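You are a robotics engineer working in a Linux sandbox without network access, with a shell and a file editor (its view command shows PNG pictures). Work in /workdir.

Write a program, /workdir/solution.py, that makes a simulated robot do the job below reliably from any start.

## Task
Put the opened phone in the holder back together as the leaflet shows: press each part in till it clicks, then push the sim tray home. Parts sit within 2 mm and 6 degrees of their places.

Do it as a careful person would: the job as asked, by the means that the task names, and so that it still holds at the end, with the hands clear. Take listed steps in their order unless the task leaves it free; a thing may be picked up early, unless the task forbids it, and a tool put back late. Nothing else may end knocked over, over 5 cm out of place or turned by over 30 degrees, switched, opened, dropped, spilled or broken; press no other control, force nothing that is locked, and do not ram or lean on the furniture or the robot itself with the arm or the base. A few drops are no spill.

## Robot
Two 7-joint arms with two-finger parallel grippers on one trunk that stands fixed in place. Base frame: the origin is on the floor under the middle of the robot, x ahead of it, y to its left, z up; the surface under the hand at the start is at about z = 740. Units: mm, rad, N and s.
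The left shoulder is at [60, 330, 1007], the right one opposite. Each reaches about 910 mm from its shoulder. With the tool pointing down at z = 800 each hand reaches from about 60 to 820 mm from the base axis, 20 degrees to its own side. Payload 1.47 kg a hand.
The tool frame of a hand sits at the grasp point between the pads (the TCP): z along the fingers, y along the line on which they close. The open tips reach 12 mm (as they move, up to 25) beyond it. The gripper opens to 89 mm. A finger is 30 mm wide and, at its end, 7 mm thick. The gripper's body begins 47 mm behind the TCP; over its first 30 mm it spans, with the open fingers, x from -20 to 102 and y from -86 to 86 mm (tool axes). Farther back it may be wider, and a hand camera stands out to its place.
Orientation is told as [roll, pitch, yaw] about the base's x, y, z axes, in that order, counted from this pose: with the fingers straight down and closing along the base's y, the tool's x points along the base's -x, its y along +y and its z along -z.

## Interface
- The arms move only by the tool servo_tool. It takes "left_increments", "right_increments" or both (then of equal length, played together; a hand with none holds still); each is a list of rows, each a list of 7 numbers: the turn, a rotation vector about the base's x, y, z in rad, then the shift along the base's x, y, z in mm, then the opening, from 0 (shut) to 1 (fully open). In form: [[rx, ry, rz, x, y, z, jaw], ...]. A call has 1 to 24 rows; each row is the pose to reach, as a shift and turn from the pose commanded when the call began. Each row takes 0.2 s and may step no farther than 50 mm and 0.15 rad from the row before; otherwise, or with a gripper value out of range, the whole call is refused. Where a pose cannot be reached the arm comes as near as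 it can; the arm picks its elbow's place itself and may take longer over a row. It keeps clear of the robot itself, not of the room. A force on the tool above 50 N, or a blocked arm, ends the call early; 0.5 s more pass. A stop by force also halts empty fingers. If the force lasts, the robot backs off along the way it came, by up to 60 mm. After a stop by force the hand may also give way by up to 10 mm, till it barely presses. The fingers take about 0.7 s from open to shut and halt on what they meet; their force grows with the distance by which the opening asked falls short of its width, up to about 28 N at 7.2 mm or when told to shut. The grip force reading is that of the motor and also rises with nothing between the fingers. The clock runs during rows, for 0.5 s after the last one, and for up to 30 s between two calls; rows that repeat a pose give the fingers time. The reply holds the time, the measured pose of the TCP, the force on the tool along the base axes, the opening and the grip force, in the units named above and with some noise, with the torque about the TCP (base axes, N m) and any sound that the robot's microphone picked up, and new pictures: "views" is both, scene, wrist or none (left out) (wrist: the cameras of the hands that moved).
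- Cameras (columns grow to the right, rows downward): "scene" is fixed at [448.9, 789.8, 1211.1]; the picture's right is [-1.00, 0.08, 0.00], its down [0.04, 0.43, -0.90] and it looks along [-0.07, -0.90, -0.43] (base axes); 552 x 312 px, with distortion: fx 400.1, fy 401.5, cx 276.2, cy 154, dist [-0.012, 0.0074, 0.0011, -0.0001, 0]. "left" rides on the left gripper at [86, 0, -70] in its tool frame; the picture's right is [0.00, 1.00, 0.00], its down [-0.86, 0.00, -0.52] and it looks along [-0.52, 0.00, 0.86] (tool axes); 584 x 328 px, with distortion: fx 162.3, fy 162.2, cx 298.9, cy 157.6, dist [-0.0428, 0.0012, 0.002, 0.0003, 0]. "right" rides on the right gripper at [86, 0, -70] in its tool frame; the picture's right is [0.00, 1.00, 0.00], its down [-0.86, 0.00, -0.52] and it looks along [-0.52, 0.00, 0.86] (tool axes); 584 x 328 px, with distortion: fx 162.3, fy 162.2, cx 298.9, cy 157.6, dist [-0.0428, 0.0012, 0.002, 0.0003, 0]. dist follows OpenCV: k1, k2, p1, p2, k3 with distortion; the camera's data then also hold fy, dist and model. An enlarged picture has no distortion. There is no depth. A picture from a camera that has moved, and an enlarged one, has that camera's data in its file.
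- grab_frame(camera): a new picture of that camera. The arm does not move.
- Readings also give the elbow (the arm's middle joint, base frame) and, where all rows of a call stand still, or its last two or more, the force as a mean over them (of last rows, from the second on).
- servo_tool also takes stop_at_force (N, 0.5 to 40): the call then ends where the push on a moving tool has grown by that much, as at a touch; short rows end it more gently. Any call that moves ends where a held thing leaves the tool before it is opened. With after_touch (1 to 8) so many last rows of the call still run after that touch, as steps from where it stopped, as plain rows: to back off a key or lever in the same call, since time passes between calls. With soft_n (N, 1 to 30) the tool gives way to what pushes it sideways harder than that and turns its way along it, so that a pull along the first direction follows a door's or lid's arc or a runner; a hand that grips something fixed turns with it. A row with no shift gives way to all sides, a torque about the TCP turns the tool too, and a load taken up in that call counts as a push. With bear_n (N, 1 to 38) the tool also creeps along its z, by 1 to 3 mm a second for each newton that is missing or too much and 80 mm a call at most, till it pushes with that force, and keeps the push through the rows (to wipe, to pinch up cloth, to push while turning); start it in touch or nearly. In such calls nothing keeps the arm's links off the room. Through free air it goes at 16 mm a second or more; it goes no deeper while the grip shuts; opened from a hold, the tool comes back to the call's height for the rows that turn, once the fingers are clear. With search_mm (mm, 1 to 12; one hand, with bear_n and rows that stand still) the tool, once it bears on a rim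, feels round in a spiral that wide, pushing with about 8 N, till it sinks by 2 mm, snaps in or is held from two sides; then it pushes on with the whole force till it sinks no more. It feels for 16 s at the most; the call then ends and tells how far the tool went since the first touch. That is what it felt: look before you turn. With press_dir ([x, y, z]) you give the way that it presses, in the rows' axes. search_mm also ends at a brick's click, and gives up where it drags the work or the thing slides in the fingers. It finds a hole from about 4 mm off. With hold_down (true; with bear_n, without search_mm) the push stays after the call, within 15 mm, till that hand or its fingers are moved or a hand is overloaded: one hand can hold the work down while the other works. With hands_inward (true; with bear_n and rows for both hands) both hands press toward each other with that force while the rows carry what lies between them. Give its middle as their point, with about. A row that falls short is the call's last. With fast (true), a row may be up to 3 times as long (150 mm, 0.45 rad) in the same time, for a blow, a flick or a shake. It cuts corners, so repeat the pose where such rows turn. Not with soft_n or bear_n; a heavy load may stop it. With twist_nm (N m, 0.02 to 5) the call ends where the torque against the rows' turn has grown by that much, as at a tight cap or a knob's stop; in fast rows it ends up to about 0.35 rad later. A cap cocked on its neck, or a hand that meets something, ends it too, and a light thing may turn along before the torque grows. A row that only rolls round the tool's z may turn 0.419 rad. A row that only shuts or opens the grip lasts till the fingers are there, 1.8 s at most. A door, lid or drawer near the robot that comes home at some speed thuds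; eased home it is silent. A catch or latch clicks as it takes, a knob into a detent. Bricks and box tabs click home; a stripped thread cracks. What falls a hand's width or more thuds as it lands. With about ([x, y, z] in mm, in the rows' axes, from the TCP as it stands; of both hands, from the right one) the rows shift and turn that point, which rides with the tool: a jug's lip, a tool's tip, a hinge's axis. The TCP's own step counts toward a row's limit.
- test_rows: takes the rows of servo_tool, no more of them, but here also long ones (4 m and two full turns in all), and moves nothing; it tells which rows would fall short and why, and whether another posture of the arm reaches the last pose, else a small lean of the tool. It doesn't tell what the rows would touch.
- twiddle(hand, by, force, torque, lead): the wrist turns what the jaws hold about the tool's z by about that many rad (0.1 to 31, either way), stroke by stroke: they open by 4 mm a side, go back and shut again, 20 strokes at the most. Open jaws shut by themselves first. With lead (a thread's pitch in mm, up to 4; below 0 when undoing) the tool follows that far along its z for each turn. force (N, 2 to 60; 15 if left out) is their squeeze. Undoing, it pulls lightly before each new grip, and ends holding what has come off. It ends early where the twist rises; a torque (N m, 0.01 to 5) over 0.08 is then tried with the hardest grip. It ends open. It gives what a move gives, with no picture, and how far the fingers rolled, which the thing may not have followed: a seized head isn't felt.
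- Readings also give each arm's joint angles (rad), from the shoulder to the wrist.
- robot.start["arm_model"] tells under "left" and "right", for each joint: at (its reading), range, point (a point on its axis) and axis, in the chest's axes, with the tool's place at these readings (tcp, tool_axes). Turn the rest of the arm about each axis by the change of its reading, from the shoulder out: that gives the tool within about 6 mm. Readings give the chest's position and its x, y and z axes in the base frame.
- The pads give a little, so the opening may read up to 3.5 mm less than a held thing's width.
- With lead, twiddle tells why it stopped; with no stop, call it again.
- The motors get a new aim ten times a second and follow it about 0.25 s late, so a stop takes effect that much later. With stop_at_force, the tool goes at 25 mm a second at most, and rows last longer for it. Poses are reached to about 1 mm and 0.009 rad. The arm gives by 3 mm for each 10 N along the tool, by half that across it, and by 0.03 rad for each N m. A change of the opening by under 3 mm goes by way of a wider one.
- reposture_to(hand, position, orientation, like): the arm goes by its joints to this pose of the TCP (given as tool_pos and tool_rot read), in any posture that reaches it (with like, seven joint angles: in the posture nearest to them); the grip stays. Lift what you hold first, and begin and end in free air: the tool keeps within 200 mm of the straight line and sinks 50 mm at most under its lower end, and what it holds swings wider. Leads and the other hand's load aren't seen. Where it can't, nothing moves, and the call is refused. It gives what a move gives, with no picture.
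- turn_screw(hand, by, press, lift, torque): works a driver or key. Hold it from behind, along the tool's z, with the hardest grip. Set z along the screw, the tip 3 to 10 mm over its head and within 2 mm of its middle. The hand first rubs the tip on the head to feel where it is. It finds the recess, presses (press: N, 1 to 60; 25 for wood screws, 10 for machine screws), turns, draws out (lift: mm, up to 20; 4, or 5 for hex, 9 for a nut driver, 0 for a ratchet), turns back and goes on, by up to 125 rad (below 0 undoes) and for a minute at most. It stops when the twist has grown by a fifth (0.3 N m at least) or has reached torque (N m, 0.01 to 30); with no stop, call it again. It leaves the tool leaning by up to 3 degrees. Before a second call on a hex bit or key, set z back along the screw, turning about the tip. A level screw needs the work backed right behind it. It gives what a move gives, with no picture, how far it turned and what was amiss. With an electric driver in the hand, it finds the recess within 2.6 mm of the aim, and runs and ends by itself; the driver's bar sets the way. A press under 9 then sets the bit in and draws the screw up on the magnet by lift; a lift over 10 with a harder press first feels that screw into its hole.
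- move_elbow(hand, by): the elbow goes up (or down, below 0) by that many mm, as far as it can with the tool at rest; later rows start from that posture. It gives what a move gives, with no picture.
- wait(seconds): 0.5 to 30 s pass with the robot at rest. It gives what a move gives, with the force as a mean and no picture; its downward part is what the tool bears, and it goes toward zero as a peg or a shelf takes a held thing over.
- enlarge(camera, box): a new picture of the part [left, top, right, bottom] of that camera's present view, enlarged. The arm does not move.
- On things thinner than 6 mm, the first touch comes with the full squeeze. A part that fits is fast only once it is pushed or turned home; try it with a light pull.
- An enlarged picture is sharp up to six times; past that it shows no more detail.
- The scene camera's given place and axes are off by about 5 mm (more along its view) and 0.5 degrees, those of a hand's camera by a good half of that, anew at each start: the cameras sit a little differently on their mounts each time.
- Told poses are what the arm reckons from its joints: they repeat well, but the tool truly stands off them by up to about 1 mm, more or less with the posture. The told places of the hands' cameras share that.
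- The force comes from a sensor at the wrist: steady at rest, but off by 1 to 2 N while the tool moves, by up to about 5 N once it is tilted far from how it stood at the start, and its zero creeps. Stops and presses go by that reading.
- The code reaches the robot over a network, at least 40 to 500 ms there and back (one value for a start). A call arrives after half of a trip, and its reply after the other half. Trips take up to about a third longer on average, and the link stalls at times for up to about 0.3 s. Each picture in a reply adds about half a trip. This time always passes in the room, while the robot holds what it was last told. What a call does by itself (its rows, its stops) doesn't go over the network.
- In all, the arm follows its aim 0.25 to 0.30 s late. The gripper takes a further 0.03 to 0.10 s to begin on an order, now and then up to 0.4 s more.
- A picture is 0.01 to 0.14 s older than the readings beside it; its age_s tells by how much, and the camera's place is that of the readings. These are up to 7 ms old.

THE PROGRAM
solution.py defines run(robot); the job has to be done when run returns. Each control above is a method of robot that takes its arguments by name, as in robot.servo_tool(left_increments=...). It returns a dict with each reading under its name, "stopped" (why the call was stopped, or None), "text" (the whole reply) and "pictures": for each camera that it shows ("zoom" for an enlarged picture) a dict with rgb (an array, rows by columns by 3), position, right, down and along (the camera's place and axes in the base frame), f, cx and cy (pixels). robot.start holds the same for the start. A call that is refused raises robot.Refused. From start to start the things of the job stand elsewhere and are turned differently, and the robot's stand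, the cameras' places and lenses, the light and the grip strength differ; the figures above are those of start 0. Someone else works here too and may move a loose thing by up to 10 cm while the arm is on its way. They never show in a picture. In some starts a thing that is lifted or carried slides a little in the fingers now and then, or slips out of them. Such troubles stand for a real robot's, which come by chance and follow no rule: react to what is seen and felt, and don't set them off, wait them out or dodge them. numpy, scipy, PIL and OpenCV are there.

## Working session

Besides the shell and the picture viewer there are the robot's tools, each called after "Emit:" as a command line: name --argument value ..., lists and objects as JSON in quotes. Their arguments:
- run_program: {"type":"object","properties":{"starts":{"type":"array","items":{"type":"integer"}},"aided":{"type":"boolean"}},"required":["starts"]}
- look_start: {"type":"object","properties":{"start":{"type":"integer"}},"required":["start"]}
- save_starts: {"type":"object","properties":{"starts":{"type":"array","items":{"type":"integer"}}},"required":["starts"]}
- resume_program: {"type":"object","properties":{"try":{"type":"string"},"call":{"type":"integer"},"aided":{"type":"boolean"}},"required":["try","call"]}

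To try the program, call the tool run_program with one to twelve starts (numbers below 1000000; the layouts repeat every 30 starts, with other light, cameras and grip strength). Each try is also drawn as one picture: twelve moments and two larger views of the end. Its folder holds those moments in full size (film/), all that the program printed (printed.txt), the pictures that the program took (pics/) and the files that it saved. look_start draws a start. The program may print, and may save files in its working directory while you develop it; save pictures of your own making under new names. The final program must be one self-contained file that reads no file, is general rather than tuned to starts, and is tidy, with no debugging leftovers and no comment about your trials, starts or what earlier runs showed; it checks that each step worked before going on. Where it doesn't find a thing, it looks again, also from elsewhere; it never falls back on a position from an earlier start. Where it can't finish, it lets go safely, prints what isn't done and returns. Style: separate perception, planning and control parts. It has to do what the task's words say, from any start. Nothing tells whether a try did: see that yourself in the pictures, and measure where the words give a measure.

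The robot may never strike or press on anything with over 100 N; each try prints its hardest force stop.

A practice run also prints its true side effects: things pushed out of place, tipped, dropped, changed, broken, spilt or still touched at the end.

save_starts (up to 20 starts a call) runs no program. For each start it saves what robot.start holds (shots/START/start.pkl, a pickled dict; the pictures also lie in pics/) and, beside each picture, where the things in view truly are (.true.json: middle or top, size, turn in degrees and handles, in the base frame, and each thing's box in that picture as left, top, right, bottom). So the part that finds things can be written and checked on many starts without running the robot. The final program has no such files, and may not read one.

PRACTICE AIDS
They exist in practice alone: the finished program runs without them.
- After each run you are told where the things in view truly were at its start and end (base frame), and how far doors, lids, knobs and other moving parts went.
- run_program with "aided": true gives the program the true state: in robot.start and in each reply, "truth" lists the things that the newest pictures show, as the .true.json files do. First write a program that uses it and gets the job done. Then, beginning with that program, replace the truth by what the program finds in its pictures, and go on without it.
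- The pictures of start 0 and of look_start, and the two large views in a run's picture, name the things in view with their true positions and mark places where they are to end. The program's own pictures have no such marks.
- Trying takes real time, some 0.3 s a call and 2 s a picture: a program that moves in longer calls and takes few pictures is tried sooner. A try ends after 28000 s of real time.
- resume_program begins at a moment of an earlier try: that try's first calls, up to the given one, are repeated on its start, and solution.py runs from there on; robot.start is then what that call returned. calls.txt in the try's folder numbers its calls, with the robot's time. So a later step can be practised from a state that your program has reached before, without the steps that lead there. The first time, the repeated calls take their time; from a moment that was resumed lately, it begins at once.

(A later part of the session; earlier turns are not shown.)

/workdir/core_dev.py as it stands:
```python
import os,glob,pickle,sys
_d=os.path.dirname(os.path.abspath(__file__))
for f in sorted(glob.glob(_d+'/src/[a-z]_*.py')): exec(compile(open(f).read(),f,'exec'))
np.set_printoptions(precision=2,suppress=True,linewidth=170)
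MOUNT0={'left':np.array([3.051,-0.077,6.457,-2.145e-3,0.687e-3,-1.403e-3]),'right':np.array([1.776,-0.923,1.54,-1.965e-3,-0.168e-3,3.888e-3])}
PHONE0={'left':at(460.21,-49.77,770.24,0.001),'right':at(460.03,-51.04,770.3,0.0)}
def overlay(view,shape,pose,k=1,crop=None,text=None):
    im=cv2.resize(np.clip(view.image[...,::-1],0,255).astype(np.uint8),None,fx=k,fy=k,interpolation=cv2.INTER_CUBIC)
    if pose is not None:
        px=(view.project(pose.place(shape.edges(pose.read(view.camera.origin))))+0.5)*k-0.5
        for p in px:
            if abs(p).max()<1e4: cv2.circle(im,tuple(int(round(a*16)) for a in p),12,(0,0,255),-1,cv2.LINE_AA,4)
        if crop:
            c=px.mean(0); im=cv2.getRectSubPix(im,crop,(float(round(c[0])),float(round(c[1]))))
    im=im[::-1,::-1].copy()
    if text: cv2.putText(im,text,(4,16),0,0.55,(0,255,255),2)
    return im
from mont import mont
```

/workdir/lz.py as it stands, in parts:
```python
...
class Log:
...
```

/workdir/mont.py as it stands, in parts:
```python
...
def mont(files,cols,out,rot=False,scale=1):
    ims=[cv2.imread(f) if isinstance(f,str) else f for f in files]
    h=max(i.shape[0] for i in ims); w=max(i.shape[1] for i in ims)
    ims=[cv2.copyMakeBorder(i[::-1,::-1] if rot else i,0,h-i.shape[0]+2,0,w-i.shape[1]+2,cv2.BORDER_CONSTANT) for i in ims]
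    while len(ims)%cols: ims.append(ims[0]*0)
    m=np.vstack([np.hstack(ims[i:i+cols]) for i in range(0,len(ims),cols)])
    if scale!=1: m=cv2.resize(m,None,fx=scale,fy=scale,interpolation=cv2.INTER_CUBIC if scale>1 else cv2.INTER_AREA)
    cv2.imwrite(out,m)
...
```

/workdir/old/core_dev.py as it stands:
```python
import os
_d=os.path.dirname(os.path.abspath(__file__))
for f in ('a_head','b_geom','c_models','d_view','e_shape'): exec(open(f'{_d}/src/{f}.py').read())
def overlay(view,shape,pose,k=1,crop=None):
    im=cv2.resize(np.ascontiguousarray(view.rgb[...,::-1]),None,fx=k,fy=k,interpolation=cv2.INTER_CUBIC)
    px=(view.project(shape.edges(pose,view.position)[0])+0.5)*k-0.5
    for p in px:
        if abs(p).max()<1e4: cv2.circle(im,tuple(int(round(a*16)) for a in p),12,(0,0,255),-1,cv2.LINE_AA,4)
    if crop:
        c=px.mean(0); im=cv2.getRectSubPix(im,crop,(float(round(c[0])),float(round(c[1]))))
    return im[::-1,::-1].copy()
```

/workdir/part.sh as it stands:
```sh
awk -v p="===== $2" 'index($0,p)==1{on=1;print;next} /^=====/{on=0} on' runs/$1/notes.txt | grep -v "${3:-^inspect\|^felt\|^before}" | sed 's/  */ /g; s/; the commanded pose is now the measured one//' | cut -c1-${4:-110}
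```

Emit:
run_program --starts '[641,642,643,644,645,646,647,648,649,650,651,652]' --aided true

```text
start 641: the program ran to its end; ended at 2392 s after 1188 calls; force stops 0; side effects: none; picture: runs/069_start641/film.png
truly, at the start (base frame, mm): loaded sim tray middle [548.0, -181.0, 755.0], turned -86.0 degrees; green main board middle [679.0, 177.0, 755.0], turned -119.0 degrees; large silver camera middle [645.0, 116.0, 757.0], turned -119.0 degrees; small gold camera middle [619.0, 68.0, 756.0], turned -119.0 degrees; black earpiece middle [566.0, 97.0, 756.0], turned -119.0 degrees; blue charging board middle [574.0, 236.0, 756.0], turned -119.0 degrees; grey loudspeaker middle [540.0, 175.0, 756.0], turned -119.0 degrees; silver phone battery middle [694.0, -175.0, 756.0], turned -86.0 degrees; orange ribbon link middle [617.0, 189.0, 754.0], turned -29.0 degrees; black board shield middle [606.0, -181.0, 755.0], turned -86.0 degrees; teal back cover middle [643.0, -299.0, 759.0], turned -86.0 degrees; opened teal phone middle [560.0, -50.0, 772.0], turned -90.0 degrees; blue small parts mat middle [600.0, 159.0, 747.0], turned -119.0 degrees; blue large parts mat middle [640.0, -247.0, 750.0], turned -86.0 degrees
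truly, at the end (base frame, mm): loaded sim tray middle [608.0, -73.0, 771.0], turned -90.0 degrees; orange ribbon link middle [547.0, -45.0, 774.0], turned 91.0 degrees; teal back cover middle [560.0, -49.0, 775.0], turned -90.0 degrees; blue large parts mat middle [640.0, -247.0, 750.0], turned -86.0 degrees; blue small parts mat middle [600.0, 159.0, 747.0], turned -119.0 degrees; opened teal phone middle [560.0, -49.0, 772.0], turned -90.0 degrees
FAILED []
real 1373 s

start 642: the program ran to its end; ended at 1355 s after 783 calls; force stops 0; side effects: none; picture: runs/069_start642/film.png
truly, at the start (base frame, mm): loaded sim tray middle [592.0, -266.0, 755.0], turned -85.0 degrees; green main board middle [762.0, 177.0, 755.0], turned -112.0 degrees; large silver camera middle [737.0, 112.0, 757.0], turned -112.0 degrees; small gold camera middle [716.0, 61.0, 756.0], turned -112.0 degrees; black earpiece middle [661.0, 83.0, 756.0], turned -112.0 degrees; round vibration motor middle [605.0, 105.0, 756.0], turned -112.0 degrees; blue charging board middle [651.0, 222.0, 756.0], turned -112.0 degrees; grey loudspeaker middle [625.0, 156.0, 756.0], turned -112.0 degrees; silver phone battery middle [738.0, -258.0, 756.0], turned -85.0 degrees; orange ribbon link middle [699.0, 181.0, 754.0], turned -22.0 degrees; black board shield middle [651.0, -265.0, 755.0], turned -85.0 degrees; teal back cover middle [690.0, -382.0, 759.0], turned -85.0 degrees; blue large parts mat middle [686.0, -330.0, 750.0], turned -85.0 degrees; opened teal phone middle [660.0, -100.0, 772.0], turned -90.0 degrees; blue small parts mat middle [686.0, 148.0, 747.0], turned -112.0 degrees; phone leaflet middle [987.0, -149.0, 873.0], turned -84.0 degrees
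truly, at the end (base frame, mm): orange ribbon link middle [647.0, -95.0, 774.0], turned -91.0 degrees; teal back cover middle [660.0, -100.0, 775.0], turned -90.0 degrees; blue large parts mat middle [686.0, -330.0, 750.0], turned -85.0 degrees; blue small parts mat middle [686.0, 148.0, 747.0], turned -112.0 degrees; opened teal phone middle [660.0, -100.0, 772.0], turned -90.0 degrees
FAILED []
real 834 s

start 643: the program ran to its end; ended at 2047 s after 1007 calls; force stops 0; side effects: none; picture: runs/069_start643/film.png
truly, at the start (base frame, mm): loaded sim tray middle [587.0, -137.0, 755.0], turned -101.0 degrees; green main board middle [616.0, 330.0, 755.0], turned -73.0 degrees; large silver camera middle [637.0, 263.0, 757.0], turned -73.0 degrees; small gold camera middle [652.0, 210.0, 756.0], turned -73.0 degrees; blue charging board middle [502.0, 295.0, 756.0], turned -73.0 degrees; grey loudspeaker middle [522.0, 228.0, 756.0], turned -73.0 degrees; silver phone battery middle [730.0, -169.0, 756.0], turned -101.0 degrees; orange ribbon link middle [565.0, 293.0, 754.0], turned 17.0 degrees; black board shield middle [644.0, -152.0, 755.0], turned -101.0 degrees; teal back cover middle [649.0, -276.0, 759.0], turned -101.0 degrees; opened teal phone middle [610.0, 50.0, 772.0], turned -90.0 degrees; blue large parts mat middle [660.0, -225.0, 750.0], turned -101.0 degrees; blue small parts mat middle [575.0, 260.0, 747.0], turned -73.0 degrees
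truly, at the end (base frame, mm): loaded sim tray middle [587.0, -137.0, 755.0], turned -101.0 degrees; green main board middle [655.0, 38.0, 774.0], turned -85.0 degrees; large silver camera middle [670.0, 75.0, 773.0], turned -85.0 degrees; small gold camera middle [651.0, 73.0, 775.0], turned -87.0 degrees; black earpiece middle [678.0, 41.0, 772.0], turned -86.0 degrees; round vibration motor middle [539.0, 67.0, 775.0], turned -80.0 degrees; blue charging board middle [541.0, 43.0, 776.0], turned -85.0 degrees; grey loudspeaker middle [542.0, 27.0, 779.0], turned -92.0 degrees; silver phone battery middle [730.0, -169.0, 756.0], turned -101.0 degrees; orange ribbon link middle [565.0, 293.0, 754.0], turned 17.0 degrees; black board shield middle [644.0, -152.0, 755.0], turned -101.0 degrees; teal back cover middle [649.0, -276.0, 759.0], turned -101.0 degrees; opened teal phone middle [607.0, 44.0, 774.0], turned -85.0 degrees; blue small parts mat middle [575.0, 259.0, 747.0], turned -73.0 degrees; blue large parts mat middle [660.0, -225.0, 750.0], turned -101.0 degrees; phone leaflet middle [950.0, 34.0, 873.0], turned -94.0 degrees
FAILED ['TIME UP']
real 1451 s

start 644: the program ran to its end; ended at 2205 s after 1252 calls; force stops 0; side effects: none; picture: runs/069_start644/film.png
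truly, at the start (base frame, mm): loaded sim tray middle [461.0, -131.0, 755.0], turned -76.0 degrees; green main board middle [510.0, 351.0, 755.0], turned -60.0 degrees; large silver camera middle [545.0, 291.0, 757.0], turned -60.0 degrees; small gold camera middle [573.0, 243.0, 756.0], turned -60.0 degrees; black earpiece middle [521.0, 213.0, 756.0], turned -60.0 degrees; blue charging board middle [406.0, 291.0, 756.0], turned -60.0 degrees; grey loudspeaker middle [441.0, 230.0, 756.0], turned -60.0 degrees; silver phone battery middle [604.0, -101.0, 756.0], turned -76.0 degrees; orange ribbon link middle [468.0, 304.0, 754.0], turned 30.0 degrees; black board shield middle [518.0, -121.0, 755.0], turned -76.0 degrees; teal back cover middle [576.0, -231.0, 759.0], turned -76.0 degrees; opened teal phone middle [510.0, 50.0, 772.0], turned -90.0 degrees; blue large parts mat middle [563.0, -180.0, 750.0], turned -76.0 degrees; blue small parts mat middle [486.0, 274.0, 747.0], turned -60.0 degrees
truly, at the end (base frame, mm): green main board middle [557.0, 41.0, 773.0], turned -90.0 degrees; large silver camera middle [576.0, 76.0, 773.0], turned -89.0 degrees; small gold camera middle [556.0, 76.0, 773.0], turned 179.0 degrees; black earpiece middle [581.0, 42.0, 772.0], turned 91.0 degrees; round vibration motor middle [444.0, 78.0, 772.0], turned -89.0 degrees; blue charging board middle [444.0, 55.0, 772.0], turned -90.0 degrees; grey loudspeaker middle [444.0, 27.0, 772.0], turned -90.0 degrees; orange ribbon link middle [496.0, 55.0, 774.0], turned -90.0 degrees; black board shield middle [549.0, -25.0, 746.0], turned -88.0 degrees; teal back cover middle [510.0, 50.0, 775.0], turned -90.0 degrees; blue small parts mat middle [486.0, 274.0, 747.0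], turned -60.0 degrees; blue large parts mat middle [563.0, -181.0, 750.0], turned -76.0 degrees; opened teal phone middle [510.0, 50.0, 772.0], turned -90.0 degrees
FAILED ['shield:False']
real 1381 s

start 645: the program ran to its end; ended at 1999 s after 1079 calls; force stops 0; side effects: none; picture: runs/069_start645/film.png
truly, at the start (base frame, mm): loaded sim tray middle [512.0, -245.0, 755.0], turned -120.0 degrees; green main board middle [563.0, 237.0, 755.0], turned -79.0 degrees; large silver camera middle [576.0, 169.0, 757.0], turned -79.0 degrees; small gold camera middle [587.0, 115.0, 756.0], turned -79.0 degrees; black earpiece middle [528.0, 103.0, 756.0], turned -79.0 degrees; blue charging board middle [445.0, 214.0, 756.0], turned -79.0 degrees; grey loudspeaker middle [459.0, 145.0, 756.0], turned -79.0 degrees; silver phone battery middle [637.0, -321.0, 756.0], turned -120.0 degrees; orange ribbon link middle [508.0, 206.0, 754.0], turned 11.0 degrees; black board shield middle [561.0, -278.0, 755.0], turned -120.0 degrees; teal back cover middle [527.0, -397.0, 759.0], turned -120.0 degrees; opened teal phone middle [510.0, -100.0, 772.0], turned -90.0 degrees; blue small parts mat middle [515.0, 172.0, 747.0], turned -79.0 degrees; blue large parts mat middle [553.0, -352.0, 750.0], turned -120.0 degrees
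truly, at the end (base frame, mm): loaded sim tray middle [558.0, -123.0, 771.0], turned -90.0 degrees; orange ribbon link middle [497.0, -95.0, 774.0], turned -90.0 degrees; teal back cover middle [510.0, -100.0, 775.0], turned -90.0 degrees; blue large parts mat middle [553.0, -352.0, 750.0], turned -120.0 degrees; blue small parts mat middle [515.0, 172.0, 747.0], turned -79.0 degrees; opened teal phone middle [510.0, -100.0, 772.0], turned -90.0 degrees
FAILED []
real 1301 s

start 646: the program ran to its end; ended at 2017 s after 981 calls; force stops 0; side effects: none; picture: runs/069_start646/film.png
truly, at the start (base frame, mm): loaded sim tray middle [482.0, -216.0, 755.0], turned -77.0 degrees; green main board middle [540.0, 272.0, 755.0], turned -55.0 degrees; large silver camera middle [579.0, 214.0, 757.0], turned -55.0 degrees; small gold camera middle [611.0, 169.0, 756.0], turned -55.0 degrees; black earpiece middle [561.0, 135.0, 756.0], turned -55.0 degrees; blue charging board middle [441.0, 203.0, 756.0], turned -55.0 degrees; grey loudspeaker middle [481.0, 146.0, 756.0], turned -55.0 degrees; silver phone battery middle [625.0, -185.0, 756.0], turned -77.0 degrees; orange ribbon link middle [502.0, 221.0, 754.0], turned 35.0 degrees; black board shield middle [540.0, -206.0, 755.0], turned -77.0 degrees; teal back cover middle [597.0, -316.0, 759.0], turned -77.0 degrees; opened teal phone middle [560.0, -50.0, 772.0], turned -90.0 degrees; blue large parts mat middle [585.0, -265.0, 750.0], turned -77.0 degrees; blue small parts mat middle [522.0, 192.0, 747.0], turned -55.0 degrees
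truly, at the end (base frame, mm): loaded sim tray middle [607.0, -73.0, 771.0], turned -90.0 degrees; orange ribbon link middle [546.0, -45.0, 774.0], turned -91.0 degrees; teal back cover middle [560.0, -50.0, 775.0], turned -90.0 degrees; blue large parts mat middle [585.0, -265.0, 750.0], turned -77.0 degrees; blue small parts mat middle [520.0, 192.0, 747.0], turned -55.0 degrees; opened teal phone middle [560.0, -50.0, 772.0], turned -90.0 degrees
FAILED []
real 1212 s

start 647: the program ran to its end; ended at 1497 s after 851 calls; force stops 0; side effects: none; picture: runs/069_start647/film.png
truly, at the start (base frame, mm): loaded sim tray middle [424.0, -245.0, 755.0], turned -78.0 degrees; green main board middle [638.0, 195.0, 755.0], turned -117.0 degrees; large silver camera middle [607.0, 133.0, 757.0], turned -117.0 degrees; small gold camera middle [582.0, 84.0, 756.0], turned -117.0 degrees; black earpiece middle [528.0, 111.0, 756.0], turned -117.0 degrees; blue charging board middle [532.0, 250.0, 756.0], turned -117.0 degrees; grey loudspeaker middle [500.0, 188.0, 756.0], turned -117.0 degrees; silver phone battery middle [568.0, -219.0, 756.0], turned -78.0 degrees; orange ribbon link middle [576.0, 205.0, 754.0], turned -27.0 degrees; black board shield middle [482.0, -237.0, 755.0], turned -78.0 degrees; teal back cover middle [536.0, -349.0, 759.0], turned -78.0 degrees; blue small parts mat middle [560.0, 174.0, 747.0], turned -117.0 degrees; opened teal phone middle [510.0, -50.0, 772.0], turned -90.0 degrees; blue large parts mat middle [525.0, -298.0, 750.0], turned -78.0 degrees
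truly, at the end (base frame, mm): loaded sim tray middle [557.0, -73.0, 771.0], turned -90.0 degrees; green main board middle [557.0, -59.0, 773.0], turned -90.0 degrees; large silver camera middle [576.0, -24.0, 773.0], turned -179.0 degrees; small gold camera middle [556.0, -24.0, 773.0], turned 179.0 degrees; black earpiece middle [581.0, -58.0, 772.0], turned -89.0 degrees; round vibration motor middle [444.0, -22.0, 772.0], turned -85.0 degrees; blue charging board middle [444.0, -45.0, 772.0], turned -91.0 degrees; grey loudspeaker middle [444.0, -73.0, 772.0], turned -90.0 degrees; orange ribbon link middle [496.0, -45.0, 774.0], turned -88.0 degrees; teal back cover middle [510.0, -50.0, 775.0], turned -90.0 degrees; blue large parts mat middle [525.0, -298.0, 750.0], turned -78.0 degrees; blue small parts mat middle [560.0, 174.0, 747.0], turned -117.0 degrees; opened teal phone middle [510.0, -50.0, 772.0], turned -90.0 degrees
FAILED []
real 912 s

start 648: the program ran to its end; ended at 2169 s after 1150 calls; force stops 0; side effects: none; picture: runs/069_start648/film.png
truly, at the start (base frame, mm): loaded sim tray middle [492.0, -316.0, 755.0], turned -82.0 degrees; green main board middle [698.0, 93.0, 755.0], turned -104.0 degrees; large silver camera middle [681.0, 25.0, 757.0], turned -104.0 degrees; small gold camera middle [668.0, -28.0, 756.0], turned -104.0 degrees; blue charging board middle [581.0, 122.0, 756.0], turned -104.0 degrees; grey loudspeaker middle [564.0, 54.0, 756.0], turned -104.0 degrees; silver phone battery middle [637.0, -300.0, 756.0], turned -82.0 degrees; orange ribbon link middle [635.0, 88.0, 754.0], turned -14.0 degrees; black board shield middle [550.0, -312.0, 755.0], turned -82.0 degrees; teal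 back cover middle [596.0, -427.0, 759.0], turned -82.0 degrees; blue small parts mat middle [626.0, 54.0, 747.0], turned -104.0 degrees; opened teal phone middle [560.0, -150.0, 772.0], turned -90.0 degrees; blue large parts mat middle [589.0, -376.0, 750.0], turned -82.0 degrees
truly, at the end (base frame, mm): loaded sim tray middle [608.0, -173.0, 771.0], turned -90.0 degrees; green main board middle [608.0, -159.0, 773.0], turned -89.0 degrees; large silver camera middle [626.0, -124.0, 773.0], turned 0.0 degrees; small gold camera middle [607.0, -124.0, 773.0], turned 1.0 degrees; black earpiece middle [632.0, -158.0, 772.0], turned -90.0 degrees; round vibration motor middle [495.0, -122.0, 772.0], turned -85.0 degrees; blue charging board middle [495.0, -145.0, 772.0], turned -90.0 degrees; silver phone battery middle [548.0, -149.0, 772.0], turned -90.0 degrees; orange ribbon link middle [551.0, -125.0, 774.0], turned -84.0 degrees; black board shield middle [607.0, -159.0, 775.0], turned -90.0 degrees; teal back cover middle [560.0, -149.0, 775.0], turned -90.0 degrees; blue large parts mat middle [589.0, -376.0, 750.0], turned -82.0 degrees; opened teal phone middle [560.0, -149.0, 772.0], turned -90.0 degrees; blue small parts mat middle [626.0, 54.0, 747.0], turned -104.0 degrees
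FAILED ['ribbon:False']
real 1342 s

start 649: the program ran to its end; ended at 1679 s after 958 calls; force stops 0; side effects: none; picture: runs/069_start649/film.png
truly, at the start (base frame, mm): loaded sim tray middle [571.0, -195.0, 755.0], turned -93.0 degrees; green main board middle [641.0, 262.0, 755.0], turned -70.0 degrees; large silver camera middle [664.0, 196.0, 757.0], turned -70.0 degrees; small gold camera middle [683.0, 145.0, 756.0], turned -70.0 degrees; blue charging board middle [528.0, 222.0, 756.0], turned -70.0 degrees; grey loudspeaker middle [551.0, 156.0, 756.0], turned -70.0 degrees; silver phone battery middle [717.0, -208.0, 756.0], turned -93.0 degrees; orange ribbon link middle [591.0, 223.0, 754.0], turned 20.0 degrees; black board shield middle [629.0, -203.0, 755.0], turned -93.0 degrees; teal back cover middle [652.0, -324.0, 759.0], turned -93.0 degrees; opened teal phone middle [660.0, 0.0, 772.0], turned -90.0 degrees; blue large parts mat middle [655.0, -272.0, 750.0], turned -93.0 degrees; blue small parts mat middle [603.0, 190.0, 747.0], turned -70.0 degrees
truly, at the end (base frame, mm): loaded sim tray middle [708.0, -23.0, 771.0], turned -90.0 degrees; orange ribbon link middle [647.0, 5.0, 774.0], turned -90.0 degrees; teal back cover middle [660.0, 1.0, 775.0], turned -90.0 degrees; blue large parts mat middle [655.0, -272.0, 750.0], turned -93.0 degrees; blue small parts mat middle [603.0, 190.0, 747.0], turned -70.0 degrees
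FAILED []
real 1113 s

start 650: the program ran to its end; ended at 2128 s after 1073 calls; force stops 0; side effects: none; picture: runs/069_start650/film.png
truly, at the start (base frame, mm): loaded sim tray middle [409.0, -197.0, 755.0], turned -115.0 degrees; green main board middle [434.0, 249.0, 755.0], turned -89.0 degrees; large silver camera middle [435.0, 179.0, 757.0], turned -89.0 degrees; small gold camera middle [435.0, 124.0, 756.0], turned -89.0 degrees; black earpiece middle [375.0, 123.0, 756.0], turned -89.0 degrees; round vibration motor middle [315.0, 123.0, 756.0], turned -89.0 degrees; blue charging board middle [314.0, 248.0, 756.0], turned -89.0 degrees; grey loudspeaker middle [315.0, 178.0, 756.0], turned -89.0 degrees; silver phone battery middle [541.0, -262.0, 756.0], turned -115.0 degrees; orange ribbon link middle [374.0, 228.0, 754.0], turned 1.0 degrees; black board shield middle [461.0, -225.0, 755.0], turned -115.0 degrees; teal back cover middle [438.0, -347.0, 759.0], turned -115.0 degrees; opened teal phone middle [460.0, -50.0, 772.0], turned -90.0 degrees; blue small parts mat middle [374.0, 193.0, 747.0], turned -89.0 degrees; blue large parts mat middle [459.0, -300.0, 750.0], turned -115.0 degrees; phone leaflet middle [743.0, -132.0, 873.0], turned -89.0 degrees
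truly, at the end (base frame, mm): green main board middle [508.0, -60.0, 773.0], turned -90.0 degrees; large silver camera middle [526.0, -24.0, 773.0], turned 89.0 degrees; small gold camera middle [507.0, -24.0, 773.0], turned 91.0 degrees; black earpiece middle [532.0, -59.0, 772.0], turned -90.0 degrees; round vibration motor middle [395.0, -22.0, 772.0], turned -87.0 degrees; blue charging board middle [395.0, -45.0, 772.0], turned -90.0 degrees; grey loudspeaker middle [395.0, -73.0, 772.0], turned -90.0 degrees; silver phone battery middle [448.0, -50.0, 772.0], turned -90.0 degrees; orange ribbon link middle [447.0, -45.0, 774.0], turned 90.0 degrees; teal back cover middle [460.0, -50.0, 775.0], turned -90.0 degrees; blue large parts mat middle [459.0, -300.0, 750.0], turned -115.0 degrees; blue small parts mat middle [374.0, 193.0, 747.0], turned -89.0 degrees; phone leaflet middle [743.0, -132.0, 873.0], turned -89.0 degrees; opened teal phone middle [460.0, -50.0, 772.0], turned -90.0 degrees
FAILED ['shield:False']
real 1335 s

start 651: the program ran to its end; ended at 2425 s after 1268 calls; force stops 0; side effects: none; picture: runs/069_start651/film.png
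truly, at the start (base frame, mm): loaded sim tray middle [540.0, -181.0, 755.0], turned -72.0 degrees; green main board middle [703.0, 306.0, 755.0], turned -112.0 degrees; large silver camera middle [677.0, 241.0, 757.0], turned -112.0 degrees; small gold camera middle [657.0, 190.0, 756.0], turned -112.0 degrees; black earpiece middle [601.0, 212.0, 756.0], turned -112.0 degrees; blue charging board middle [591.0, 350.0, 756.0], turned -112.0 degrees; grey loudspeaker middle [566.0, 285.0, 756.0], turned -112.0 degrees; silver phone battery middle [680.0, -139.0, 756.0], turned -72.0 degrees; orange ribbon link middle [640.0, 309.0, 754.0], turned -22.0 degrees; black board shield middle [596.0, -167.0, 755.0], turned -72.0 degrees; teal back cover middle [663.0, -271.0, 759.0], turned -72.0 degrees; opened teal phone middle [610.0, 50.0, 772.0], turned -90.0 degrees; blue large parts mat middle [646.0, -222.0, 750.0], turned -72.0 degrees; blue small parts mat middle [627.0, 277.0, 747.0], turned -112.0 degrees
truly, at the end (base frame, mm): orange ribbon link middle [597.0, 55.0, 774.0], turned -92.0 degrees; teal back cover middle [610.0, 50.0, 775.0], turned -90.0 degrees; blue small parts mat middle [627.0, 277.0, 747.0], turned -112.0 degrees; blue large parts mat middle [646.0, -222.0, 750.0], turned -72.0 degrees; opened teal phone middle [610.0, 50.0, 772.0], turned -90.0 degrees
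FAILED ['earpiece:False']
real 1368 s

start 652: the program ran to its end; ended at 2236 s after 1194 calls; force stops 0; side effects: none; picture: runs/069_start652/film.png
truly, at the start (base frame, mm): loaded sim tray middle [515.0, -314.0, 755.0], turned -99.0 degrees; green main board middle [644.0, 82.0, 755.0], turned -118.0 degrees; large silver camera middle [611.0, 20.0, 757.0], turned -118.0 degrees; small gold camera middle [585.0, -29.0, 756.0], turned -118.0 degrees; blue charging board middle [538.0, 138.0, 756.0], turned -118.0 degrees; grey loudspeaker middle [505.0, 76.0, 756.0], turned -118.0 degrees; silver phone battery middle [659.0, -340.0, 756.0], turned -99.0 degrees; orange ribbon link middle [582.0, 92.0, 754.0], turned -28.0 degrees; black board shield middle [572.0, -327.0, 755.0], turned -99.0 degrees; teal back cover middle [583.0, -450.0, 759.0], turned -99.0 degrees; opened teal phone middle [560.0, -150.0, 772.0], turned -90.0 degrees; blue large parts mat middle [591.0, -399.0, 750.0], turned -99.0 degrees; blue small parts mat middle [565.0, 61.0, 747.0], turned -118.0 degrees
truly, at the end (base frame, mm): green main board middle [607.0, -159.0, 773.0], turned -90.0 degrees; large silver camera middle [626.0, -124.0, 773.0], turned 180.0 degrees; small gold camera middle [606.0, -124.0, 773.0], turned -93.0 degrees; black earpiece middle [579.0, -79.0, 742.0], turned -90.0 degrees; blue charging board middle [494.0, -145.0, 772.0], turned -90.0 degrees; grey loudspeaker middle [494.0, -173.0, 772.0], turned -90.0 degrees; silver phone battery middle [547.0, -149.0, 772.0], turned -90.0 degrees; orange ribbon link middle [560.0, -103.0, 750.0], turned 79.0 degrees; black board shield middle [607.0, -159.0, 775.0],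 turned -90.0 degrees; teal back cover middle [560.0, -149.0, 775.0], turned -90.0 degrees; blue large parts mat middle [591.0, -399.0, 750.0], turned -99.0 degrees; opened teal phone middle [560.0, -149.0, 772.0], turned -90.0 degrees; blue small parts mat middle [565.0, 61.0, 747.0], turned -118.0 degrees; phone leaflet middle [916.0, -229.0, 873.0], turned -93.0 degrees
FAILED ['earpiece:False', 'ribbon:False']
real 1338 s
```

```bash
cd /workdir; cp old/final_068.py solution.py; python dd.py 069 | cut -c1-260; grep -c "\* DROP" runs/069*/notes.txt | cut -d: -f2 | paste -sd+ | bc
```

```text
## 069_start641
  small cam 135 D f179 p lay p lay f0 p dr
  earpiece 123 D f180 p lay p lay f0 p
  ribbon 106 D f180 p lay f0 p
  sim tray None f147 p lay f180 p lay f0 p slip f2 p slip f0 p slip f0 p slip f0 sh f0 p slip f180 p lay f2 p slip f0 p
  easy: 3
## 069_start642
  large cam 143 D f180 p lay p lay f0 p
  easy: 6
## 069_start643
  large cam 140 D f179 p lay p lay f0 p
  loudspeak None D f0 p dr dr dr <t does not click> dr dr < has gone astray> f168 p lay f90 p lay f0 p <n their way down> dr dr <t does not click> f177! p <y in the fingers> f11 dr dr <t does not click> <n their way down>
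  easy: 3
## 069_start644
  earpiece 184 D f90 p <n their way down> f90 p lay p lay f0 p
  shield 340 D f21 sh f14 p <y in the fingers> f14 p <y in the fingers> f14 p <y in the fingers> f14 p <y in the fingers> f14 sh f14 p <y in the fingers> f14 p <y in the fingers> f15 p <y in the fingers> f16 p <y in the fingers> f16 sh f15 p <y in the fingers>
  cover 110 D f2 p p
  sim tray None f8 p D f8 p <y in the fingers> f9 p slip f9 p
  easy: 4
## 069_start645
  charging  134 D f174 p lay f173 p lay f0 p
  battery 87 D f19 p slip f18 p
  ribbon 453 <y in the fingers> D f180 p lay f172 p lay f0 p <y in the fingers> f0 p <y in the fingers> f1 p
  sim tray None D f160 p lay f0 p
  easy: 4
## 069_start646
  earpiece 130 D f90 p lay f0 p
  charging  148 D f174 p lay f0 sh f0 p
  ribbon 177 D f169 p lay f180 p lay f1 p
  cover 168 D f22 sh f5 sh f4 p slip f22 p
  sim tray None D f0 p slip f0 p
  easy: 2
## 069_start647
  small cam 90 D f0 sh f2 p
  charging  136 D f174 p lay f178 p lay f0 p
  sim tray None D f10 p
  easy: 6
## 069_start648
  ribbon 525 D f0 p <y in the fingers> f48 sh f180! dr f180 sh f0 sh f17 sh f0 p slip f0 sh f0 p slip f0 p <y in the fingers> f0 p <y in the fingers> f0 p <y in the fingers> f0 sh FAIL
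  shield 149 D f19 sh f0 sh f0 p slip f0 p
  sim tray None D f8 p
  easy: 4
## 069_start649
  main boar 111 D f31 p slip f30 p
  shield 270 D f18 sh f0 p dr
  cover 122 D f12 sh f14 p
  sim tray None D f12 p <y in the fingers> f17 p
  easy: 4
## 069_start650
  main boar 99 D f30 p <left the fingers> f0 dr
  charging  92 D f0 p lay f0 p
  shield 533 D f0 sh f0 sh f0 sh f0 sh f0 sh f0 sh f0 sh <it is stuck> f0 sh f0 sh f0 sh <it is stuck> f0 sh <it is stuck> f0 sh f0 sh <it is stuck> FAIL
  easy: 6
## 069_start651
  large cam 139 D f180 p lay p lay f0 p
  earpiece 311 D f0 <n their way down> f0 <n their way down> f0 sh f0 <cannot get at it> f0 <cannot get at it> f0 <cannot get at it> f0 <cannot get at it> f0 sh f0 sh f0 <cannot get at it> f0 sh f0 <cannot get at it> f0 sh FAIL
  loudspeak 117 D f180 p lay p lay f0 p
  shield 86 D f0 p slip f5 p
  sim tray None D f0 p slip f0 p slip f0 p slip f0 sh f0 p slip f0 p
  easy: 4
## 069_start652
  main boar 98 D f8 p slip f9 p
  earpiece 245 D f0 sh f0 <cannot get at it> f0 <cannot get at it> f0 <cannot get at it> f0 <cannot get at it> f0 <cannot get at it> f3 <cannot get at it> f0 <cannot get at it> f0 <cannot get at it> f0 sh f0 <cannot get at it> f0 <cannot get at it> f0 <cannot 
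  ribbon 341 D f6 p slip f180 <cannot get at it> f176 <cannot get at it> f0 sh f0 <cannot get at it> f0 <cannot get at it> f0 <cannot get at it> f180 <cannot get at it> f0 <cannot get at it> f0 <cannot get at it> f0 <cannot get at it> f0 <cannot get at it> f0 
  shield 133 D f15 p <y in the fingers> f15 p slip f14 p
  cover 98 D f13 p p
  easy: 2bash: bc: command not found
```

```bash
cd /workdir && sed -n '/^def pinches_of/,$p' src/g_plan.py; sed -n '/^def hand_points/,/^class Relief/p' src/g_plan.py; for x in "651 earpiece" "652 earpiece" "644 shield" "650 shield" "652 ribbon"; do set -- $x; echo "## $x"; ./part.sh 069_start$1 $2 | grep "\* found\|\* shoved\|\* pinch\|^grip" | cut -c1-110 | head -7; done
```

```text
def pinches_of(reach, relief, part, pose):
    """The ways to take a part that lies anyhow, by the low corners of the fingers; the best come first."""
    shape = SHAPES[part.name]
    body = shape.body
    thickness = body.top - body.bottom
    depth = max(thickness + 1, 3.8)
    yaws = np.arange(4) * QUARTER if part.symmetry else np.arange(8) * QUARTER / 2
    astride = abs(relief.phone.read(pose.origin)[1]) < 6
    capping = part is COVER and astride and lies_at(part, pose, relief.phone, 60, 0.15)
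    shares = (-0.65, 0.65, 0) if part is RIBBON else (0, 0.35, -0.35, 0.65, -0.65) if part.symmetry else (0,)
    holds = list(product(shares, PINCH_LEANS))
    if part is RIBBON and (pose.tilt > QUARTER or not bridges(offset(part, pose, relief.phone * part.seat))):
        plugs = [(share, lean) for lean in PINCH_LEANS for share in (0.95, -0.95)]  # all that stands off the ground
        holds = plugs if pose.tilt > QUARTER else plugs + holds
    for (share, lean), yaw in product(holds, yaws):
        length, width = abs(turn(yaw)[:2, :2].T @ [body.length, body.width]) if part.symmetry else [body.width] * 2
        middle = (pose.levelled() if capping else pose) * at(body.u, body.v, body.bottom + thickness / 2, yaw)
        across = middle.axes[:, 1]
        if abs(across[2]) > 0.5 or np.ptp(pose.place(shape.outline) @ across) > min(width + 1, OPEN - 9):
            continue
        ahead = np.cross(across, [0, 0, 1]) / np.hypot(*across[:2])
        axes = np.column_stack([ahead, across, np.cross(ahead, across)])
        level = Frame(middle.place([share * length / 2, 0, 0]), axes)
        corner = at(-np.sign(lean) * FINGER, 0, tip_depth(width))
        hand = level * at(z=thickness / 2 - depth) * at(pitch=lean) * corner
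        slack = depth - (min(2.8, thickness - 0.7) if abs(lean) > 0.3 else 2.8)
        if capping:  # the fingers must not take the phone along
            hand = hand.raised(relief.phone.origin[2] + RIM - 0.7 - hand.place(-corner.origin)[2])
        opened, shut = (relief.clearance(hand, width + extra) for extra in (6, 1))
        if reach.serves(hand) and opened > -slack and shut > min(opened, 0) - 0.8:
            yield Grip(pose.inverse() * hand, width, slack)


def plan_pinches(reach, relief, part, pose, place):
    """Pinches, each with the turn of the place that it can bring the part to, or else with None."""
    pinches = list(pinches_of(reach, relief, part, pose))
    goals = [place] if part is TRAY else [place * turned for turned in turns_of(part)]
    if part.symmetry and lies_at(part, pose, place, 2 * NEAR, 0.6):  # no need to swing it round
        goals = [min(goals, key=lambda goal: abs(wrap(goal.yaw - pose.yaw)))]
    direct = [(grip, goal) for grip in pinches for goal in goals if grip.hand.tilt < STEEPEST
              and reach.serves(goal * grip.hand) and relief.clearance(goal * grip.hand, grip.width + 2) > -7.5]
    return direct or [(grip, None) for grip in sorted(pinches, key=lambda grip: laying(part, grip.hand)[1])]


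def laying(part, hand):
    """How a part, with the hand at that pose in its frame, is laid on flat ground.

    Gives the edge on which it comes down, as a frame whose x points away from the part, and how steeply it then stands.
    """
    shape, options = SHAPES[part.name], []
    points = hand.place(hand_points(0))
    for sign in (1, -1):
        across = at(yaw=np.arctan2(-sign * hand.axes[0, 1], sign * hand.axes[1, 1]))
        hinge = across * at(across.read(shape.outline)[:, 0].max())
        for angle in np.radians(np.arange(0, 150, 3)):
            tipped = hinge * at(pitch=angle) * hinge.inverse()
            if (tipped * hand).tilt < STEEPEST and tipped.place(points)[:, 2].min() > (0 if angle > 0.6 else -5):
                options.append((hinge, angle))
                break
    return min(options, key=lambda option: option[1], default=(at(), np.pi))


def free_places(relief, part, mat, near, yaw):
    """Poses on the mat where the part would lie flat with room round it, the nearest to a point and a yaw first."""
    shape, body = SHAPES[part.name], SHAPES[f"{part.side} mat"].body
    support = np.vstack([box_points(shape, 0.5, count=5), box_points(shape, 0, 8, 3)])
    room = box_points(shape, 1, 9, 15)
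    spots = mat.place([(u, v, 0) for u in np.arange(20, body.length, 10) - body.length / 2
                       for v in np.arange(20, body.width, 10) - body.width / 2])
    for step in (0, 1, -1, 2, -2, 3, -3, 4):
        for spot in sorted(spots, key=lambda spot: np.linalg.norm((spot - near)[:2])):
            place = at(*spot[:2], relief.height(spot)[0], yaw + step * QUARTER / 2)
            under, around = (relief.height(place.place(points)) - place.origin[2] for points in (support, room))
            if under.min() > -0.5 and around.max() < 0.5 and place.origin[2] > mat.origin[2] + 2:
                yield place


def ledges(mat, part):
    """Frames at the edges of the pedestals that are empty by that part's turn, with x pointing onto the pedestal."""
    for owner, quarter in product(PARTS[:PARTS.index(part) + 1], range(4)):
        if owner.side == part.side:
            yield mat * owner.rest * at(yaw=quarter * QUARTER) * at(-PEDESTAL * SHAPES[owner.name].half[quarter % 2])


def plan_laying(reach, relief, mat, part, hand, held, gap):
    """Where to put the held part down: the hand's pose then, and the pose in which the part will come to rest.

    It is laid on the mat, right side up. Where the hand cannot turn it that far, it is stood on its edge, to be
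    pinched anew; that takes a ledge, for the fingers to reach down beside. Failing that, it is laid on its back.
    """
    def options():
        if thickness > 2.5 and angle > np.arctan2(2 * np.linalg.norm(hinge.origin), thickness + 1) - 0.1:
            for steep, ledge in product(QUARTER + np.array([0, 0.08, 0.16]), list(ledges(mat, part))):
                yield *(ledge * at(2.5, pitch=pitch) * hinge.inverse() for pitch in (steep, QUARTER)), 0.5
        for place in free_places(relief, part, mat, hand.origin, relief.phone.yaw):
            yield place * hinge * at(pitch=angle) * hinge.inverse(), place, 0.5 if angle > 0.6 else 5
        for place in free_places(relief, part, mat, hand.origin, relief.phone.yaw):
            yield *[place.raised(thickness) * OVER] * 2, 5

    hinge, angle = laying(part, held.inverse())
    thickness = SHAPES[part.name].body.top - SHAPES[part.name].body.bottom
    for released, place, overlap in options():
        goal = released * held.inverse()
        if goal.tilt < 1.3 and reach.serves(goal) and not reach.cramps(goal):
            again = (laying(part, grip.hand)[1] < 0.8 for grip in pinches_of(reach, relief, part, place))
            if relief.clearance(goal, gap + 8) > -overlap and (abs(place.tilt - QUARTER) > 0.1 or any(again)):
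                return goal, place
    raise Trouble("there is no room to lay it down")


def pushing_hands(points, way):
    """Poses of the shut hand to push along a frame's x: a corner just behind some points, level with their top."""
    points = way.read(points)
    for aside, roll, pitch in product((0, 6, -6), (0, 0.3, -0.3), (-PRESS_LEAN, PRESS_LEAN, 0.6)):
        x, _, z = points[abs(points[:, 1] - aside) < 7].T
        if len(x):
            corner = way * at(x.min() - 4, aside, z[x < x.min() + 2].max(), roll=roll) * at(yaw=np.pi * (pitch < 0))
            yield corner * at(pitch=pitch) * at(-np.sign(pitch) * FINGER, 0, tip_depth(0))


def shoves_along(reach, relief, shape, pose, way):
    """The pushes along a level frame's x, ever longer, for which both the fingers and the part have room."""
    def free(run):
        ahead = inner + run * way.axes[:, 0]
        return np.all(relief.height(ahead) < ahead[:, 2] + step) and ahead[:, 0].max() < relief.limit - 50

    inner, shoves = pose.place(box_points(shape, 1, -2, 15)), []
    step = 1.5 + max((relief.height(inner) - inner[:, 2]).max(), 0)
    runs = list(takewhile(free, range(5, 100, 5)))
    for hand in pushing_hands(pose.place(box_points(shape, count=15)), way):
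        overlap, found = min(relief.clearance(hand, 0), 6), []
        for run in runs:
            shift = (run + 4) * way.axes[:, 0]
            overlap = min(overlap, relief.clearance(hand.shifted(shift), 0))
            if overlap < 0.8 or not reach.serves(hand) or not reach.serves(hand.shifted(shift)):
                break
            if run % 15 == 10 or run == runs[-1]:
                found.append((hand.raised(-overlap), shift))
        shoves = max(shoves, found, key=len)
        if len(shoves) >= min(len(runs) // 3, 3) and shoves:
            break
    return shoves


def plan_shoves(reach, relief, part, pose):
    """The ways to push a part to where it can be pinched, or else toward the robot: the hand's pose and the shift."""
    def merit(shift):
        pinches = len(list(islice(pinches_of(reach, relief, part, pose.shifted(shift)), 4)))
        return 20 * pinches - np.linalg.norm(shift) / 5 if pinches else -shift[0] / 20 - 5

    shape, level = SHAPES[part.name], pose.axes[:, np.argmin(abs(pose.axes[2, :2]))]
    middle, rated = pose.place(box_points(shape)).mean(0), []
    for eighth, yaw in product(range(8), (np.arctan2(level[1], level[0]), relief.phone.yaw)):
        if eighth % 2 == 0 or yaw == relief.phone.yaw:
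            shoves = shoves_along(reach, relief, shape, pose, at(*middle, yaw + eighth * QUARTER / 2))
            rated += sorted(((merit(shove[1]), shove) for shove in shoves), key=lambda entry: -entry[0])[:1]
    return [shove for _, shove in sorted(rated, key=lambda entry: -entry[0])]
def hand_points(gap):
    """Points on the fingers, under the gripper's body and round the wrist."""
    section = [(x, 0) for x in range(-15, 16, 3)] + list(product((-FINGER, 0, FINGER), range(4, 45, 5)))
    fingers = [(x, side * (gap / 2 + share * (6.5 + up / 3.5)), up - tip_depth(gap))
               for x, up in section for side in (-1, 1) for share in (0.1, 0.55, 1)]
    body = list(product(np.linspace(-102, 20, 7), np.linspace(-86, 86, 9), [47]))
    wrist = [(75 * np.cos(angle), 75 * np.sin(angle), 150) for angle in np.arange(12) * np.pi / 6]
    return np.array(fingers + body + wrist)


def box_points(shape, scale=1.0, margin=0.0, count=2):
    """A grid over the underside and the top of the box round a shape."""
    u, v = (np.linspace(-1, 1, count) * (scale * half + margin) for half in shape.half)
    return np.array(list(product(u, v, (shape.heights.min(), shape.heights.max()))))


class Relief:
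## 651 earpiece
grip 7.20 5.2 0
* found [46.68 47.84 11.11] tilt 0 err [1. 0. 0.] true tilt 0 359s
* found [46.47 47.83 11.31] tilt 0 err [0. 0. 0.] true tilt 0 382s
* found [46.72 47.95 11.25] tilt 0 err [1. 1. 0.] true tilt 0 407s
* shoved [14. 0.01 0. ] [14.2 0.31 0.13] [0.3 0.1 0.2]
* found [55.79 46.69 10.97] tilt 0 err [ 1. 0. -0.] true tilt 0 435s
* found [56.05 46.92 10.75] tilt 0 err [ 1. 1. -0.] true tilt 0 452s
## 652 earpiece
grip 7.20 23.2 18
* found [19.11 70.78 2.42] tilt 0 err [-0. -1. -0.] true tilt 0 297s
* shoved [-9. -0. 0.] [-8.16 0.7 0.36] [0.4 0. 1.6]
* found [18.93 71.22 2.94] tilt 0 err [-0. -0. 0.] true tilt 0 322s
* found [18.78 71.15 2.62] tilt 0 err [-1. -0. 0.] true tilt 0 339s
* found [18.75 71.13 2.77] tilt 0 err [-1. -0. 0.] true tilt 0 354s
* found [18.99 71.26 2.82] tilt 0 err [-0. -0. 0.] true tilt 0 369s
## 644 shield
grip 44.00 7.9 0
* found [ 31.49 -64.32 10.06] tilt 21 err [-1. -0. 0.] true tilt 21 733s
* shoved [73.95 -2.82 -0. ] [74. -3.6 -0.3] [ 0.6 -1. 0.3]
* found [ 60.78 -74.45 8.3 ] tilt 14 err [-1. -0. 1.] true tilt 14 763s
* pinch 3 39.88 [574.15 -31.28 770.37 -13.81] to None
* pinch short by 4.94 slack 4.20
grip 40.50 0.0 34
## 650 shield
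grip 44.10 6.6 0
* found [ 19.68 -55.26 11.22] tilt 0 err [0. 1. 2.] true tilt 0 734s
* shoved [-99. -0.17 0. ] [-98.48 -0.95 0.14] [ 0.7 -0.1 -0.1]
* found [ 19.3 -54.9 10.92] tilt 0 err [-0. 2. 1.] true tilt 0 768s
* shoved [-27.08 10.37 0. ] [-27.11 10.25 0.94] [ 0.6 -0.1 -0.2]
* found [ 19.32 -54.76 10.5 ] tilt 0 err [-0. 2. 1.] true tilt 0 796s
* shoved [-0.02 14. 0. ] [ 0.82 13.82 0.44] [0.4 0.2 0.1]
## 652 ribbon
grip 12.00 9.2 30
* found [-6.01 69. 7.62] tilt 6 err [-2. -3. -1.] true tilt 4 745s
* pinch 7 48.27 [ 568.3 -62.86 770.16 -131.3 ] to [ 546.45 -146.02 773.79 -179.98]
* pinch short by 2.69 slack 4.30
grip 12.00 11.3 50
* found [-0.26 47.11 10.07] tilt 180 err [-0. -0. -1.] true tilt 180 781s
* found [-4.98 45.14 5.63] tilt 176 err [-5. -2. -5.] true tilt 180 801s
```

```bash
cd /workdir && python - <<'E'
from lz import *
ims=[]
for run,name,k in (('069_start651','earpiece',-1),('069_start652','earpiece',-1),('069_start644','shield',4),('069_start650','shield',0),('069_start652','ribbon',-2),('069_start648','ribbon',-3)):
    L=Log(run)
    idx=[i for i,(p,t,n) in enumerate(L.ix) if n==name and t=='confirm']
    e=L[idx[k]]; ims.append(overlay(e['view'],None,None,text=run[-3:]+name))
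mont(ims,3,'pics/a.png',scale=.8)
E
./part.sh 069_start644 shield | grep "\* pinch\|^grip" | cut -c1-110 | sed -n 2,16p; ./part.sh 069_start651 earpiece | grep "\* found\|\* shoved\|\* pinch\|RETRY" | cut -c1-90 | sed -n 2,30p
```

```text
* pinch 3 39.88 [574.15 -31.28 770.37 -13.81] to None
* pinch short by 4.94 slack 4.20
grip 40.50 0.0 34
* pinch 3 39.84 [574.19 -31.27 770.21 -13.93] to None
* pinch short by 6.47 slack 4.20
grip 40.50 0.0 34
* pinch 3 39.87 [573.98 -31.29 770.02 -13.92] to None
* pinch short by 5.20 slack 4.20
grip 40.70 0.1 34
* pinch 4 39.84 [578.11 -32.67 769.88 -13.96] to None
* pinch short by 4.35 slack 4.20
grip 40.70 0.1 34
* pinch 14 49.48 [556.19 -31.64 768.73 168.91] to [555.95 40.16 774.26 -0.13]
* pinch short by 4.30 slack 4.20
grip 40.00 0.1 49
* found [46.68 47.84 11.11] tilt 0 err [1. 0. 0.] true tilt 0 359s
RETRY the fingers met something on their way down
* found [46.47 47.83 11.31] tilt 0 err [0. 0. 0.] true tilt 0 382s
RETRY the fingers met something on their way down
* found [46.72 47.95 11.25] tilt 0 err [1. 1. 0.] true tilt 0 407s
* shoved [14. 0.01 0. ] [14.2 0.31 0.13] [0.3 0.1 0.2]
* found [55.79 46.69 10.97] tilt 0 err [ 1. 0. -0.] true tilt 0 435s
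RETRY the fingers cannot get at it
* found [56.05 46.92 10.75] tilt 0 err [ 1. 1. -0.] true tilt 0 452s
RETRY the fingers cannot get at it
* found [55.97 46.78 11.1 ] tilt 0 err [1. 0. 0.] true tilt 0 468s
RETRY the fingers cannot get at it
* found [56.02 46.75 11.15] tilt 0 err [1. 0. 0.] true tilt 0 484s
RETRY the fingers cannot get at it
* found [56.08 46.73 11.21] tilt 0 err [1. 0. 0.] true tilt 0 500s
* shoved [-99. -0.09 0. ] [-98.52 -0.51 0.03] [-0.1 0.3 0.5]
* found [55.61 47.1 11.67] tilt 0 err [1. 1. 1.] true tilt 0 529s
* shoved [9. 0.01 0. ] [9.17 0.15 0.13] [-0.1 0.4 0.3]
* found [61.74 45.44 11.13] tilt 0 err [1. 0. 0.] true tilt 0 555s
RETRY the fingers cannot get at it
* found [61.71 45.49 11.31] tilt 0 err [1. 0. 0.] true tilt 0 574s
* shoved [-99. -0.09 0. ] [-98.7 0.3 0. ] [ 0. -0.2 0.2]
* found [61.44 45.04 10.73] tilt 0 err [ 0. -0. -0.] true tilt 0 603s
RETRY the fingers cannot get at it
* found [61.2 45.39 11.19] tilt 0 err [ 0. -0. 0.] true tilt 0 621s
* shoved [-99. -0.09 0. ] [-99.19 0.13 0.33] [-0.1 0.3 0.1]
```

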